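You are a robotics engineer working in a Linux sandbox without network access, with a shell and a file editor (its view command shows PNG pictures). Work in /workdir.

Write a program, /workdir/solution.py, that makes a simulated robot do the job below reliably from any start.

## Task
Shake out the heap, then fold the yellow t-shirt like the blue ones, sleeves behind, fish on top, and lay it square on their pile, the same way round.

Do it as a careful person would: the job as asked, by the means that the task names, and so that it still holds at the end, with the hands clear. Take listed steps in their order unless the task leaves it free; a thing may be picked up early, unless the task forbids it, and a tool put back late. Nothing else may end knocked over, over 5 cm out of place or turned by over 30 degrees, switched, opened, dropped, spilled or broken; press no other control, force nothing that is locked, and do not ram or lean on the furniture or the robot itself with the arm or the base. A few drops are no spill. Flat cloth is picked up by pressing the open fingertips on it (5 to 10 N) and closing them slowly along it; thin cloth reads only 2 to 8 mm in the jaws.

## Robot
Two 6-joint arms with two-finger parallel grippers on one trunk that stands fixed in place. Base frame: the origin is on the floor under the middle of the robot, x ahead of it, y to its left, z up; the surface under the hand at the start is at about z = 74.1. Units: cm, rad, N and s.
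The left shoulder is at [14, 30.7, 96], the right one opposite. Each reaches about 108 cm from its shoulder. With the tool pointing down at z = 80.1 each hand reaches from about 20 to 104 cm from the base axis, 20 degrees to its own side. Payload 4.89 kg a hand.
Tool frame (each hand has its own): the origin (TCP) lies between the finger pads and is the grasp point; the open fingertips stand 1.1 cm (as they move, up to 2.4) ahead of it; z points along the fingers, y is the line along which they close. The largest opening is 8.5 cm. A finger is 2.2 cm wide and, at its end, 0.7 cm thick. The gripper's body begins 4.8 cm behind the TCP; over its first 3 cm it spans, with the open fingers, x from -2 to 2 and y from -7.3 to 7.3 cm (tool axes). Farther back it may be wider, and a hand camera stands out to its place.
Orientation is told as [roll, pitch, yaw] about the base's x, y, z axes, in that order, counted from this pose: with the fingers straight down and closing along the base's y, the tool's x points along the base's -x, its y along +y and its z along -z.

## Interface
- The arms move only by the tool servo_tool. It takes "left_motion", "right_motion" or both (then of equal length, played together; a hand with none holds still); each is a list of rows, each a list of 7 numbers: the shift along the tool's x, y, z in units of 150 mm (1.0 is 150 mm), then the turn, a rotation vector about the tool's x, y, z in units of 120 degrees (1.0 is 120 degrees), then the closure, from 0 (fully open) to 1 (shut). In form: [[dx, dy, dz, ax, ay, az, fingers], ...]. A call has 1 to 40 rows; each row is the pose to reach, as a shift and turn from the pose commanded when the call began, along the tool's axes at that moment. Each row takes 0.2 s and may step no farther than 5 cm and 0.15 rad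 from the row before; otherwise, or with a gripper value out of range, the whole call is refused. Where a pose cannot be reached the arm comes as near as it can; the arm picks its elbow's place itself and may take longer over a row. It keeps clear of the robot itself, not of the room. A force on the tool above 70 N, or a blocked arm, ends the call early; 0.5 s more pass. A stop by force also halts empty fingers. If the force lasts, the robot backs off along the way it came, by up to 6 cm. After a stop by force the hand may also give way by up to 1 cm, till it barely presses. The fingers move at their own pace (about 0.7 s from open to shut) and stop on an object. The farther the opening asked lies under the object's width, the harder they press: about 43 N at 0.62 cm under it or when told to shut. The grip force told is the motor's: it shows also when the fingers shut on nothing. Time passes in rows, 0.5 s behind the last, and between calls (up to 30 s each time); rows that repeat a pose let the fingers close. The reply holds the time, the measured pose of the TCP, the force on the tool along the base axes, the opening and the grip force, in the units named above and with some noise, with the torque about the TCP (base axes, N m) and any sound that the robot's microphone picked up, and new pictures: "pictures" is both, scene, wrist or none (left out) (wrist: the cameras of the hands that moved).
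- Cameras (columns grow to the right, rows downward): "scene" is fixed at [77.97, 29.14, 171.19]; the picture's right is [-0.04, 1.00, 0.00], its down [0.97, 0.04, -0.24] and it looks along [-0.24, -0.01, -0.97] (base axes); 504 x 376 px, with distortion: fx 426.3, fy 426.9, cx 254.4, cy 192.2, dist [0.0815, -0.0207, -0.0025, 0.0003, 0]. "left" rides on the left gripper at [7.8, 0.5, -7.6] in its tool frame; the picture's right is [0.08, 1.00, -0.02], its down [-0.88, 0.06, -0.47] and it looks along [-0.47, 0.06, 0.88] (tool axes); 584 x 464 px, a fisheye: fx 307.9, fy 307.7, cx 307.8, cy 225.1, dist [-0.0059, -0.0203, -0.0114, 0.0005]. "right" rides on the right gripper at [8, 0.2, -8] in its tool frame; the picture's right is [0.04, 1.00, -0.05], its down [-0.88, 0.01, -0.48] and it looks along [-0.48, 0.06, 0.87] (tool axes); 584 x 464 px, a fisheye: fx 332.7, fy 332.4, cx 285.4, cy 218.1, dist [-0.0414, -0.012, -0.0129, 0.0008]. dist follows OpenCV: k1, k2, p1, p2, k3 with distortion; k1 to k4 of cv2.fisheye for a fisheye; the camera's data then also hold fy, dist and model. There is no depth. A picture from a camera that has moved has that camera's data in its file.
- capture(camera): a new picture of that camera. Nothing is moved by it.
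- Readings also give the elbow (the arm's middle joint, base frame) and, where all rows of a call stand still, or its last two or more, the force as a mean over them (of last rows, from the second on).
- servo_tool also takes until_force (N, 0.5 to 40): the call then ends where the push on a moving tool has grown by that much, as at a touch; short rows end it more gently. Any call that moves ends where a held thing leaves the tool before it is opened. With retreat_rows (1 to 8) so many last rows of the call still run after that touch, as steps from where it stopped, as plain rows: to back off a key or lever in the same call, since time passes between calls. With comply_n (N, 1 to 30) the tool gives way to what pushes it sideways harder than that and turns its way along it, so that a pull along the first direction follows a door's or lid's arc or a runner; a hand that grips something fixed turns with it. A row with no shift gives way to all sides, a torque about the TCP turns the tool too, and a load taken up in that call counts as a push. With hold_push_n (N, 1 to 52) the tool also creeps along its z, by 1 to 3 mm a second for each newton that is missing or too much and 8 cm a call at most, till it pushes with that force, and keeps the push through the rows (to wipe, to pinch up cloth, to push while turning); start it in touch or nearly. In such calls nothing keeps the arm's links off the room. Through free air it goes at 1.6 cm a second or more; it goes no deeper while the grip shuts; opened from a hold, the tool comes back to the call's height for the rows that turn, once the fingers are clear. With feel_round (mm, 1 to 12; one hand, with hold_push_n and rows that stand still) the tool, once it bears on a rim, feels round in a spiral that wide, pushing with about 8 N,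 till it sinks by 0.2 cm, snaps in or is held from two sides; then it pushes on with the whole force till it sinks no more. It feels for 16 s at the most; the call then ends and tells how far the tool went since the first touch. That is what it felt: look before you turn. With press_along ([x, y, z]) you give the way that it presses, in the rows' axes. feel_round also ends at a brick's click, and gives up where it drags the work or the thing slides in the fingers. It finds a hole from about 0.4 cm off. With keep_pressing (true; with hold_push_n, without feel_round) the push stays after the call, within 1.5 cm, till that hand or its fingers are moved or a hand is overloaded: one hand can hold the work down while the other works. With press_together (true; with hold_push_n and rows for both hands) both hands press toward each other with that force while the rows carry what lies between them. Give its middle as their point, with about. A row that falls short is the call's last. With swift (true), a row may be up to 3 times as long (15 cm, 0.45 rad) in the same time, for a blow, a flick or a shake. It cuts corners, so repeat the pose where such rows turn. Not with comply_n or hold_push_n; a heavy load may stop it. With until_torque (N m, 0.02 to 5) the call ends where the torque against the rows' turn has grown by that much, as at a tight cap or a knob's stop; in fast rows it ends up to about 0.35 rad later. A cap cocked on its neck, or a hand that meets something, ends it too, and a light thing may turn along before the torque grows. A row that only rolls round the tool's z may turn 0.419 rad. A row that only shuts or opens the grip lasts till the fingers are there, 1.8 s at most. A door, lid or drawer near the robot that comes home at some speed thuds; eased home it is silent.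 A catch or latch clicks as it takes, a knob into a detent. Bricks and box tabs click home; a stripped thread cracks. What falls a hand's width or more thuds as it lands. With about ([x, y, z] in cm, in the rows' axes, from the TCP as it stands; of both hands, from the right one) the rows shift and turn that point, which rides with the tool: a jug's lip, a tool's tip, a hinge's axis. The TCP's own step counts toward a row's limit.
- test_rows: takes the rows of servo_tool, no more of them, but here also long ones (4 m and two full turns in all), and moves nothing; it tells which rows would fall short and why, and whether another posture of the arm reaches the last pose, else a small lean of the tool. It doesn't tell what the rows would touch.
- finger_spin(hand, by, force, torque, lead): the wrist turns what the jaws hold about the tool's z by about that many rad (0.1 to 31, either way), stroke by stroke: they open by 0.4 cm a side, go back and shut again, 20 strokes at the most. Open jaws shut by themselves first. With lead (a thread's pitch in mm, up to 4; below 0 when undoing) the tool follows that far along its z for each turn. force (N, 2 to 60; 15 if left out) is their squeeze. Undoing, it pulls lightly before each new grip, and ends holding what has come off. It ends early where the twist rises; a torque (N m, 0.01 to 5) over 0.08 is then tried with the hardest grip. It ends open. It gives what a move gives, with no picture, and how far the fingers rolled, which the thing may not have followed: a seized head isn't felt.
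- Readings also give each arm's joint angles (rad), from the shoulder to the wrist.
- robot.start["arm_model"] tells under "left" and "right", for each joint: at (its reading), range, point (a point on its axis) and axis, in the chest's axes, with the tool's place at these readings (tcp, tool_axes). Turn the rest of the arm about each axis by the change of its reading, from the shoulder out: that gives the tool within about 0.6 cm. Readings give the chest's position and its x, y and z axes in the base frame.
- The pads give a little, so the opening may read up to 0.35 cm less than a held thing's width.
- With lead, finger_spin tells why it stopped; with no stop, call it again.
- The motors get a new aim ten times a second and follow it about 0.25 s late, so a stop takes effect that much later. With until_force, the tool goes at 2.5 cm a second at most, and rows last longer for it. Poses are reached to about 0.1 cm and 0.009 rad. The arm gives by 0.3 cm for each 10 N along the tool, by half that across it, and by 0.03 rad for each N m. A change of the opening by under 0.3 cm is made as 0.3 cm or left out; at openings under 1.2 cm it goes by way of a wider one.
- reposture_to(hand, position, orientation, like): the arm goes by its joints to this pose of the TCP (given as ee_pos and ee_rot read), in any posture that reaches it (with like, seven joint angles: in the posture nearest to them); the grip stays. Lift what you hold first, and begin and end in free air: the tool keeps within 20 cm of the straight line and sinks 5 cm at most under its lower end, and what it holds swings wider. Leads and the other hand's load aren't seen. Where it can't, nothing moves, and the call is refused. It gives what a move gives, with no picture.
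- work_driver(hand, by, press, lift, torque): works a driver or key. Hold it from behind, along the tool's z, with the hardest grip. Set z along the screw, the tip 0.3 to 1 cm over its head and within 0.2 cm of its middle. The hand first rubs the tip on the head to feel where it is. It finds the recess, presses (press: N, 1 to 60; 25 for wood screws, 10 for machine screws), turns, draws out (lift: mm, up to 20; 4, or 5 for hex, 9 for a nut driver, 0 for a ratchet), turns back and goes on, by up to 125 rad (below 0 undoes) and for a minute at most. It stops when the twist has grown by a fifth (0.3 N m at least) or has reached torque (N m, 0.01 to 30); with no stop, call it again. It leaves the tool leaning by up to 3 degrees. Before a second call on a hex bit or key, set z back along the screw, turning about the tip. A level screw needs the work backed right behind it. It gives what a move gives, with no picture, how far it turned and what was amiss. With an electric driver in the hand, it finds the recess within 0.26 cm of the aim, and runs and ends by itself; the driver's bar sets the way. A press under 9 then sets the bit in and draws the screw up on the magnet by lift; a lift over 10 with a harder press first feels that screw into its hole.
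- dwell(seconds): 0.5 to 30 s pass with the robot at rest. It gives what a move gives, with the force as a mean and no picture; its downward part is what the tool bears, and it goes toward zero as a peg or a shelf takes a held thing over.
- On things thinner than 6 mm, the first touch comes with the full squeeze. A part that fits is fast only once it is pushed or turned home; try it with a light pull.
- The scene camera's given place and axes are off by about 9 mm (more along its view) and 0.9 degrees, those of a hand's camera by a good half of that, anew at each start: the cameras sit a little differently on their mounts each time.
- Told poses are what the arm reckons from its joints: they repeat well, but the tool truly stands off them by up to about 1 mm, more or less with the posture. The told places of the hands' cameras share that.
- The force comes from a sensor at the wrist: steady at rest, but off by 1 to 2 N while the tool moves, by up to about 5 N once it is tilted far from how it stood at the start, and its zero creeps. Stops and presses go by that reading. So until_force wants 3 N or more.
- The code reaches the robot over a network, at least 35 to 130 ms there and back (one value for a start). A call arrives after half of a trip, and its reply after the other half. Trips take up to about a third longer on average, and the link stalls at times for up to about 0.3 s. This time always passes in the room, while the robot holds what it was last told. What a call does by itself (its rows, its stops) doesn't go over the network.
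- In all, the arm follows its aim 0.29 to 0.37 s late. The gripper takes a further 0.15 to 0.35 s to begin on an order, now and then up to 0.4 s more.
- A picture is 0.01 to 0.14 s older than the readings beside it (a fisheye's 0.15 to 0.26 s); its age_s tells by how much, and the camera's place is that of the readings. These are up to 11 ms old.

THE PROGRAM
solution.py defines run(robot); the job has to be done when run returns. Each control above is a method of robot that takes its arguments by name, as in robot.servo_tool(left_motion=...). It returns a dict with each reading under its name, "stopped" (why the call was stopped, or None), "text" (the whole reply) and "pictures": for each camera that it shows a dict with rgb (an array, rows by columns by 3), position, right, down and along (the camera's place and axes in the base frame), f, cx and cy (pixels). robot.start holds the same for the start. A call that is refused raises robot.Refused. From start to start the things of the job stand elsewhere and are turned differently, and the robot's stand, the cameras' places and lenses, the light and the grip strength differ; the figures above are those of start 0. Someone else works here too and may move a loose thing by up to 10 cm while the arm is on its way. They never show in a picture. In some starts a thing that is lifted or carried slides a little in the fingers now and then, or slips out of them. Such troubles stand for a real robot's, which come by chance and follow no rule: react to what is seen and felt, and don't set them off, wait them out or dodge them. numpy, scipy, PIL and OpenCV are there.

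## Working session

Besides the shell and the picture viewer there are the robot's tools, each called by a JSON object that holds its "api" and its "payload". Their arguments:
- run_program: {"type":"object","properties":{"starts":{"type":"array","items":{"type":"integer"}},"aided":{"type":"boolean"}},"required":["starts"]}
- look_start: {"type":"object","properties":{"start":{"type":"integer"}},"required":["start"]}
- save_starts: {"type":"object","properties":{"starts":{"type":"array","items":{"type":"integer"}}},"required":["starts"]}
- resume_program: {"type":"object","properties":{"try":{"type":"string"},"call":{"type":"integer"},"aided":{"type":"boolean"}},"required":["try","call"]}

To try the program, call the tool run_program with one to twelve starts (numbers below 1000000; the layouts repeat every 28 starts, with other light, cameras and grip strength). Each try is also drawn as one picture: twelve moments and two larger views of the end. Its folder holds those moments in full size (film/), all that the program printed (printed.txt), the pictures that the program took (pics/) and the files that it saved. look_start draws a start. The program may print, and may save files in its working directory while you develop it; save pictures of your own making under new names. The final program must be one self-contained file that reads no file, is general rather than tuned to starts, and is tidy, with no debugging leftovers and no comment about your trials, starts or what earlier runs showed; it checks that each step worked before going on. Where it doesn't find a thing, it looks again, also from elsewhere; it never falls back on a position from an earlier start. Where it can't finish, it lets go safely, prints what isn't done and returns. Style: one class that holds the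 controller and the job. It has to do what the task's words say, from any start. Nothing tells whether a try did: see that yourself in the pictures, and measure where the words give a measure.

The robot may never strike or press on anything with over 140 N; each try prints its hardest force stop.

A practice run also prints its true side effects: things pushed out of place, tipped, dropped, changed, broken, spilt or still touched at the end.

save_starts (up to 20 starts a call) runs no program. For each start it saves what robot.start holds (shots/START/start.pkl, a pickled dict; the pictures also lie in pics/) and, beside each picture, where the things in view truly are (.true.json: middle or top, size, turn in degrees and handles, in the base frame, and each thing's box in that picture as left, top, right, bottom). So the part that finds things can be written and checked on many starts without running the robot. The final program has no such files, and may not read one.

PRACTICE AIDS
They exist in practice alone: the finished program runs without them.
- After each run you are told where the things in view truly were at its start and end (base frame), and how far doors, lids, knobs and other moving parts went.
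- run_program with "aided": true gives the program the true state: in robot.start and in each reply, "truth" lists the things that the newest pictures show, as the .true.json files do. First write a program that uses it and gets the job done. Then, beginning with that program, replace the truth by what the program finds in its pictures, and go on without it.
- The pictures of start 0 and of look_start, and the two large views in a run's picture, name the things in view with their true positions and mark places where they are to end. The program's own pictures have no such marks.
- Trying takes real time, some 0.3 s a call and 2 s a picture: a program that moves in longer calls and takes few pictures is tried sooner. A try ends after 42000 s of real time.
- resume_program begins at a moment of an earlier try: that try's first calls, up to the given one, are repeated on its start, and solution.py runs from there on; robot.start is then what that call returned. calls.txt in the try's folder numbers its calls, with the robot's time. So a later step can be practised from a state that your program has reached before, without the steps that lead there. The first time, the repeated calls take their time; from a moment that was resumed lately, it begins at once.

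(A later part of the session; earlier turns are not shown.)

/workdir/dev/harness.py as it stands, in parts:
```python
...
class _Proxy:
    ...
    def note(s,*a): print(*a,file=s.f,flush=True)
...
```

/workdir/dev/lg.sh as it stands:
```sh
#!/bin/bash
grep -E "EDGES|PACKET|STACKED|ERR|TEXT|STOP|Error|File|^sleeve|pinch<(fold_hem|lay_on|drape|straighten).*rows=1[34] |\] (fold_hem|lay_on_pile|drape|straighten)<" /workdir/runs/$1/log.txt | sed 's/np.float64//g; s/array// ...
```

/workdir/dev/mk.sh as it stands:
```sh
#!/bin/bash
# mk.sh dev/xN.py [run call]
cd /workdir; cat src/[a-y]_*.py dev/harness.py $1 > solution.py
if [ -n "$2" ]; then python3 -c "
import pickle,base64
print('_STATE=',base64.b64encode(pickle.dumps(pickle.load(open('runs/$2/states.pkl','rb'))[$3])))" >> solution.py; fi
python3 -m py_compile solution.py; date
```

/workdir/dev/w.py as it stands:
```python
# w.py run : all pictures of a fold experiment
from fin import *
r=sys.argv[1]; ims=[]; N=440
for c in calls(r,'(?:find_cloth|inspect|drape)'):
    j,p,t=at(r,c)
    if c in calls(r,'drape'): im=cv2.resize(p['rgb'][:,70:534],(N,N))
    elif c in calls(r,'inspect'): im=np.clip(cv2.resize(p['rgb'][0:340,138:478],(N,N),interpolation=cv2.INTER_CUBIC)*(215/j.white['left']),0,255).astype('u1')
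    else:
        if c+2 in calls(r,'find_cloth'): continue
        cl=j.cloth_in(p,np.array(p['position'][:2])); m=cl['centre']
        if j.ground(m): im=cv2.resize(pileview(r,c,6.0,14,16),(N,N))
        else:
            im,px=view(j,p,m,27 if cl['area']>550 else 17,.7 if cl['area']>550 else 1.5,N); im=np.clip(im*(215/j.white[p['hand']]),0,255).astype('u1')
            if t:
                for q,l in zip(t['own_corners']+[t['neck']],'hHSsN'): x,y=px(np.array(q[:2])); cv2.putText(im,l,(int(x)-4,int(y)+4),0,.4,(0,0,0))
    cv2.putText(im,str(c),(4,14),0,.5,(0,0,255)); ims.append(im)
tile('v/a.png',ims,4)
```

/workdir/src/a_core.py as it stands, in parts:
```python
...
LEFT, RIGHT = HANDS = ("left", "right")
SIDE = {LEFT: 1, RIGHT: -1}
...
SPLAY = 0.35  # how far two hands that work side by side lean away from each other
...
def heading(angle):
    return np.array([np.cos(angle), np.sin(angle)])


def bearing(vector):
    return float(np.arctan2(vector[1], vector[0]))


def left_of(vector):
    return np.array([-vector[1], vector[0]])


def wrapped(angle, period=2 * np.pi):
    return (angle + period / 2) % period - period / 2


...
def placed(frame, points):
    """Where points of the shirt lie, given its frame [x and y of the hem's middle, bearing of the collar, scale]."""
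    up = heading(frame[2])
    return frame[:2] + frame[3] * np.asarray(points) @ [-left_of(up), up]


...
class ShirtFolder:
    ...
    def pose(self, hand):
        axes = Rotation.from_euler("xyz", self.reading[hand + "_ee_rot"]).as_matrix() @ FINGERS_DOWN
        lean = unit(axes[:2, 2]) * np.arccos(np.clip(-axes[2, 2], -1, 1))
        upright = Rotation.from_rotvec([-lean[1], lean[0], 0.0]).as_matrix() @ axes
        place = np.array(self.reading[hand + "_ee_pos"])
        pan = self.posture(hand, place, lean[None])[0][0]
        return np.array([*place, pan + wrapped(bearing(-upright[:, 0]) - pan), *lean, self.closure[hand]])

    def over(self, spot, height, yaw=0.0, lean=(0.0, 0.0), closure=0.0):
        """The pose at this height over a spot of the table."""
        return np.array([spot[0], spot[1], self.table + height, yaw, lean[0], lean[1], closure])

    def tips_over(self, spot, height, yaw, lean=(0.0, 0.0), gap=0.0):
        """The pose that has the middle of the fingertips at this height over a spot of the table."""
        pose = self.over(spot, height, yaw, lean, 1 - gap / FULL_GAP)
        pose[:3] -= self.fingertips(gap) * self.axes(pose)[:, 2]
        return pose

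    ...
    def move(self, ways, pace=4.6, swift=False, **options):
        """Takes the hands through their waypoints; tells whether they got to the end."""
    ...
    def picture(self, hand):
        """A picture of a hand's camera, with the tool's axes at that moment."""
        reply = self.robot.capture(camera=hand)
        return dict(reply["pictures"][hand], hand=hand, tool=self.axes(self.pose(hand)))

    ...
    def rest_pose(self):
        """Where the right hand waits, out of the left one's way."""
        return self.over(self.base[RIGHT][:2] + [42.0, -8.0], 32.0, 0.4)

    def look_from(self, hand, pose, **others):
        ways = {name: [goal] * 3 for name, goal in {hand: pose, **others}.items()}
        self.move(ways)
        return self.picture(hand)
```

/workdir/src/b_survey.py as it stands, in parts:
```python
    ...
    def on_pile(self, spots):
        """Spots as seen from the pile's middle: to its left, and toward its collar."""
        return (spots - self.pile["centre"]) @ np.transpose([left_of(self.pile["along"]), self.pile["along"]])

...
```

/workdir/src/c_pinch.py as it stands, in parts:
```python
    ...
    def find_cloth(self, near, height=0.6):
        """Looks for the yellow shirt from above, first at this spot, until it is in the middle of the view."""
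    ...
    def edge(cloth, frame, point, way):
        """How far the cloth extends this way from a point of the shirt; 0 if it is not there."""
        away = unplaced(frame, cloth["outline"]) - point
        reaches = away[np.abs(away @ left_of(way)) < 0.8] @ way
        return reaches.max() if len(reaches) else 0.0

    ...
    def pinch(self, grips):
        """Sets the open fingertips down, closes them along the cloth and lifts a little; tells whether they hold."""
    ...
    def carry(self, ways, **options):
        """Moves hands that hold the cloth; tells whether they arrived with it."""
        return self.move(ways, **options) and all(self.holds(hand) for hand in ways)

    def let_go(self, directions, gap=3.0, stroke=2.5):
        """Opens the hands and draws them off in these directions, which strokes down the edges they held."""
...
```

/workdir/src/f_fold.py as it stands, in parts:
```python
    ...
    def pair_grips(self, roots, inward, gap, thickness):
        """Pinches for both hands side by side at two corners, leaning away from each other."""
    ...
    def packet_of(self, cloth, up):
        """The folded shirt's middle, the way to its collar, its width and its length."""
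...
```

```bash
cd /workdir; dev/lg.sh 013_start18
```

```text
[4] pinch<drape rows=13 t=204.5 real=37 | l [63.2, 51.6, 78.0] Fz 0.2 gap 0.49 | r [56.6, 37.5, 77.8] Fz 0.0 gap 0.46 
[5] drape<dev rows=7 t=206.8 real=69 | l [77.0, 45.0, 102.1] Fz 0.2 gap 0.49 | r [70.2, 31.2, 102.3] Fz -0.5 gap 0.46 
ERR [[20.0, 30.3, -2.9], [19.5, 26.6, -2.6], [36.8, 20.7, 18.2], [36.0, 25.5, 12.9], [36.9, 16.3, 21.6]]
[8] drape<dev rows=16 t=211.0 real=144 | l [77.5, 9.2, 119.5] Fz -0.1 gap 0.49 | r [85.0, -5.4, 119.4] Fz 0.3 gap 0.46 
ERR [[-2.6, 13.0, 2.5], [-3.1, 13.8, 3.4], [3.3, 8.6, 36.1], [9.6, 9.8, 30.5], [-0.1, 6.0, 38.9]]
[11] drape<dev rows=9 t=213.9 real=182 | l [60.2, -0.1, 101.5] Fz 0.1 gap 0.49 | r [68.2, -14.7, 101.5] Fz 0.1 gap 0.46 
ERR [[-2.1, 8.8, 1.7], [-3.9, 8.4, 2.7], [3.1, -11.1, 18.0], [9.7, -9.2, 12.5], [0.1, -14.1, 21.1]]
[14] drape<dev rows=5 t=216.8 real=217 | l [69.8, 5.1, 89.6] Fz 0.0 gap 0.49 | r [77.7, -9.6, 89.6] Fz -0.8 gap 0.46 
ERR [[-2.1, 8.8, 1.7], [-3.8, 8.3, 2.7], [2.9, -0.8, 6.2], [10.2, -2.3, 1.2], [0.1, -3.2, 9.3]]
[17] drape<dev rows=3 t=218.5 real=241 | l [76.9, 9.0, 82.3] Fz 1.1 gap 0.49 | r [84.8, -5.6, 82.4] Fz 0.4 gap 0.46 
ERR [[-2.2, 9.2, 1.5], [-3.9, 8.6, 2.4], [2.7, 3.4, 0.8], [10.0, -0.7, -1.5], [0.1, 4.6, 2.8]]
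STACKED {'centre': ([76.51, -0.98]), 'along': ([0.82, 0.57]), 'width': (18.63), 'length': (21.68)} {'name': 'yellow t-shirt', 'centre': [75.8, -1.3, 79.4], 'corners': [[64.1, 0.5, 78.9], [71.4, -14.0, 79.4], [89.4, -2.7, 79.7], [79.6, 11.4, 78.8]], 'top_z': 82.3, 'own_corners': [[84.6, 1.3, 78.7], [85.2, -0.2, 79.2], [77.3, 3.1, 79.2], [70.3, 7.2, 76.3]], 'lies_open': 0.27, 'neck': [83.9, 3.4, 79.1]}
```

View /workdir/v/a.png

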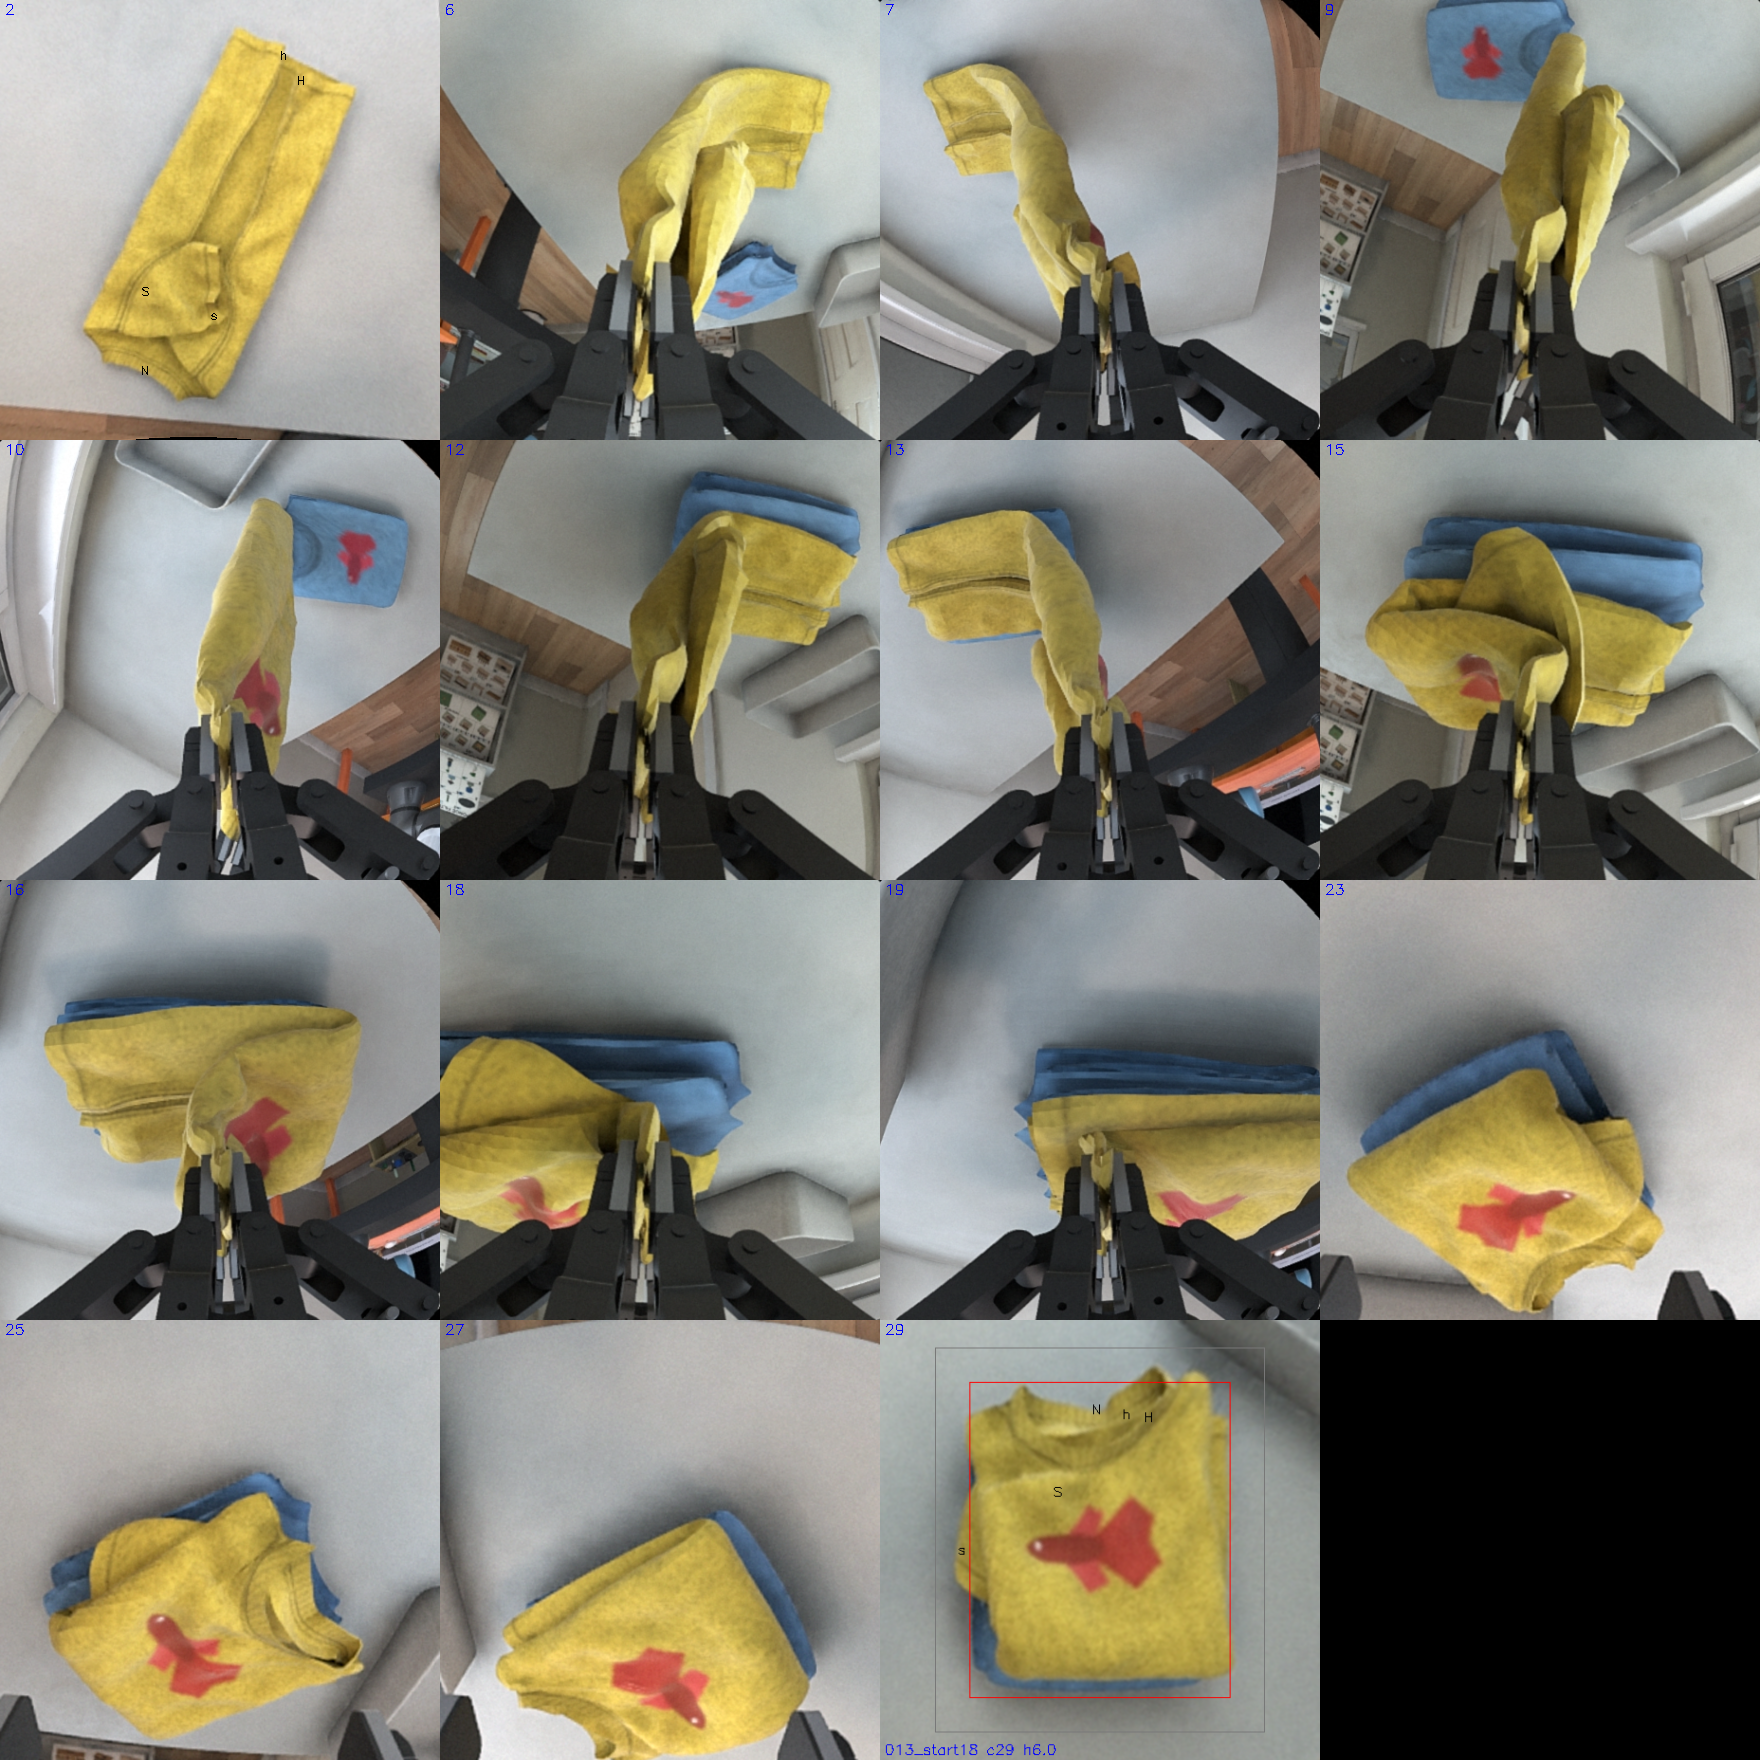

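```bash
cd /workdir && cat > dev/x5.py <<'E'
ShirtFolder.P=dict(fy=7.0,fy2=7.0,fc=1.3,sc=0.2,sa=0.58,hem=5.8,back=0.12,hold=7.3)
class Dev(ShirtFolder):
    def inspect(s,c,z=0):
        for yaw in (0.0,-1.5,1.5):
            y=bearing(s.ahead)+yaw; s.look_from(LEFT,s.over(c-14*heading(y),z+19,y,0.25*heading(y)))
    def drape(s,cloth,strip,hold=5.0,half=6.3,cuts=(0,1,3,6,10,14)):
        up,length=strip['along'],strip['length']
        across=left_of(up)*np.sign(left_of(up)@s.side)
        fr=np.array([*strip['centre']+(length/2-hold)*up,bearing(up),1.0])
        xs={h:SIDE[h]*(s.edge(cloth,fr,[0,0],[SIDE[h],0])-2.4) for h in HANDS}; mid=(xs[LEFT]+xs[RIGHT])/2
        roots={h:placed(fr,[mid+SIDE[h]*half,0]) for h in HANDS}
        grips=s.pair_grips(roots,-up,hold+.8,.6); s.note(grips)
        if not s.pinch(grips): return
        hang=length-hold; along=s.pile['along']; turn=wrapped(bearing(left_of(along))-bearing(across)); ways={}
        for h,g in grips.items():
            ways[h]=[s.tips_over(roots[h]-b*up,z,g['yaw'],g['lean']-0.3*up) for b,z in ((-2,9),(0,24),(10,hang+7))]
            ways[h]+=[s.tips_over(s.pile['centre']+y*along+SIDE[h]*(half+.2)*left_of(along),s.pile['height']+z,g['yaw']+turn,-1.15*SPLAY*SIDE[h]*left_of(along)+k*along)
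                for y,z,k in ((4,hang+4,.3),(4,hang+3,.3),(4,hang+2,.3),(3,hang,.3),(-5,hang-6,.3),(-14.5,hang-14,.3),(-14.5,hang-16,.3),(-11,hang-21,.2),(-4,9.,.1),(2.5,4.,0),(7.2,2.2,0))]
        for a,b in zip(cuts,cuts[1:]):
            s.carry({h:ways[h][a:b] for h in HANDS}); s.picture(LEFT); t=s.robot.truth; s.picture(RIGHT); t=t or s.robot.truth
            if t: P=np.array(t['own_corners']+[t['neck']]); s.note('ERR',np.c_[s.on_pile(P[:,:2]),P[:,2]-s.table-4.2].round(1).tolist())
        s.let_go(dict.fromkeys(HANDS,along),gap=3.0,stroke=5.5)
    def dev(s):
        c=s.find_cloth(s.pose(LEFT)[:2]-3*s.ahead)
        s.drape(c,s.packet_of(c,heading(2.66))); s.move({RIGHT:s.rest_pose()}); s.inspect(s.pile['centre'],4)
        c=s.find_cloth(s.pile['centre'],5.2); s.note('STACKED',s.packet_of(c,s.pile['along']),s.robot.truth)
E
dev/mk.sh dev/x5.py 012_start18 26
```

```text
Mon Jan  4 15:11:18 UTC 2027
```

{"api": "resume_program", "payload": {"try": "012_start18", "call": 89, "aided": true}}

```text
start 18: the program ran to its end; ended at 243 s after 29 calls; force stops 0; side effects: none; picture: runs/014_start18/film.png
truly, at the start (base frame, cm): yellow t-shirt middle [75.4, 28.0, 77.2], its own corners (two of the hem, then the upper outer ends) [[82.3, 27.3, 74.0], [76.7, 28.0, 74.0], [73.6, 37.6, 73.9], [80.5, 19.3, 74.4]], the middle of its top edge [66.5, 29.5, 74.0], 21% lying open; folded blue t-shirt middle [75.7, -1.3, 77.0], turned -62.0 degrees; folded blue t-shirt middle [76.3, -0.8, 74.8], turned -65.0 degrees
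truly, at the end (base frame, cm): yellow t-shirt middle [76.0, -0.9, 79.5], its own corners (two of the hem, then the upper outer ends) [[82.8, 2.7, 78.2], [83.9, 0.8, 78.2], [76.1, 3.8, 80.0], [79.1, -2.1, 79.3]], the middle of its top edge [85.3, 3.4, 79.2], 25% lying open; folded blue t-shirt middle [75.7, -1.3, 77.0], turned -62.0 degrees; folded blue t-shirt middle [76.3, -0.8, 74.8], turned -65.0 degrees
```

```bash
cd /workdir; dev/lg.sh 014_start18
```

```text
[4] pinch<drape rows=13 t=204.4 real=57 | l [62.2, 51.4, 78.0] Fz 0.3 gap 0.46 | r [56.2, 38.6, 77.9] Fz 0.0 gap 0.46 
[5] drape<dev rows=2 t=206.5 real=98 | l [59.9, 52.4, 84.8] Fz -0.2 gap 0.42 | r [54.0, 39.5, 84.9] Fz 0.2 gap 0.46 
ERR [[21.5, 29.1, -2.9], [21.2, 25.5, -2.6], [49.7, 12.0, 0.9], [43.0, 6.0, 1.7], [50.6, 6.1, 3.8]]
[8] drape<dev rows=10 t=210.5 real=161 | l [70.8, 47.5, 121.0] Fz -0.1 gap 0.42 | r [64.5, 34.6, 121.1] Fz 0.4 gap 0.46 
ERR [[37.6, 17.5, 2.2], [37.5, 16.5, 4.1], [42.7, 17.4, 36.8], [35.1, 12.6, 35.3], [41.5, 13.2, 40.2]]
[11] drape<dev rows=12 t=214.0 real=221 | l [75.0, 6.9, 120.3] Fz 0.1 gap 0.42 | r [81.9, -6.1, 120.1] Fz 0.2 gap 0.46 
ERR [[-0.3, 7.9, 1.7], [-0.9, 6.8, 2.2], [4.0, 4.2, 35.1], [-3.6, 7.1, 34.1], [0.1, 3.0, 39.4]]
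[14] drape<dev rows=8 t=216.7 real=271 | l [58.7, -2.1, 102.3] Fz -0.1 gap 0.42 | r [65.9, -15.0, 102.1] Fz 0.1 gap 0.46 
ERR [[-0.4, 6.9, 1.0], [-1.8, 6.1, 1.9], [3.9, -13.8, 17.1], [-3.7, -10.8, 16.3], [-0.0, -15.4, 21.3]]
[17] drape<dev rows=9 t=219.5 real=346 | l [78.3, 8.8, 82.4] Fz 1.4 gap 0.42 | r [85.3, -4.2, 82.4] Fz 0.2 gap 0.49 
ERR [[0.0, 8.1, 0.2], [-2.3, 8.0, 0.3], [4.2, 3.0, 1.8], [-2.5, 2.7, 1.3], [-0.0, 5.7, 2.7]]
STACKED {'centre': ([76.72, -0.45]), 'along': ([0.93, 0.36]), 'width': (17.90), 'length': (21.52)} {'name': 'yellow t-shirt', 'centre': [76.0, -0.9, 79.5], 'corners': [[63.4, 3.0, 79.0], [71.6, -12.5, 78.8], [88.7, -4.0, 80.4], [81.1, 11.3, 79.4]], 'top_z': 82.1, 'own_corners': [[82.8, 2.7, 78.2], [83.9, 0.8, 78.2], [76.1, 3.8, 80.0], [79.1, -2.1, 79.3]], 'lies_open': 0.25, 'neck': [85.3, 3.4, 79.2]}
```

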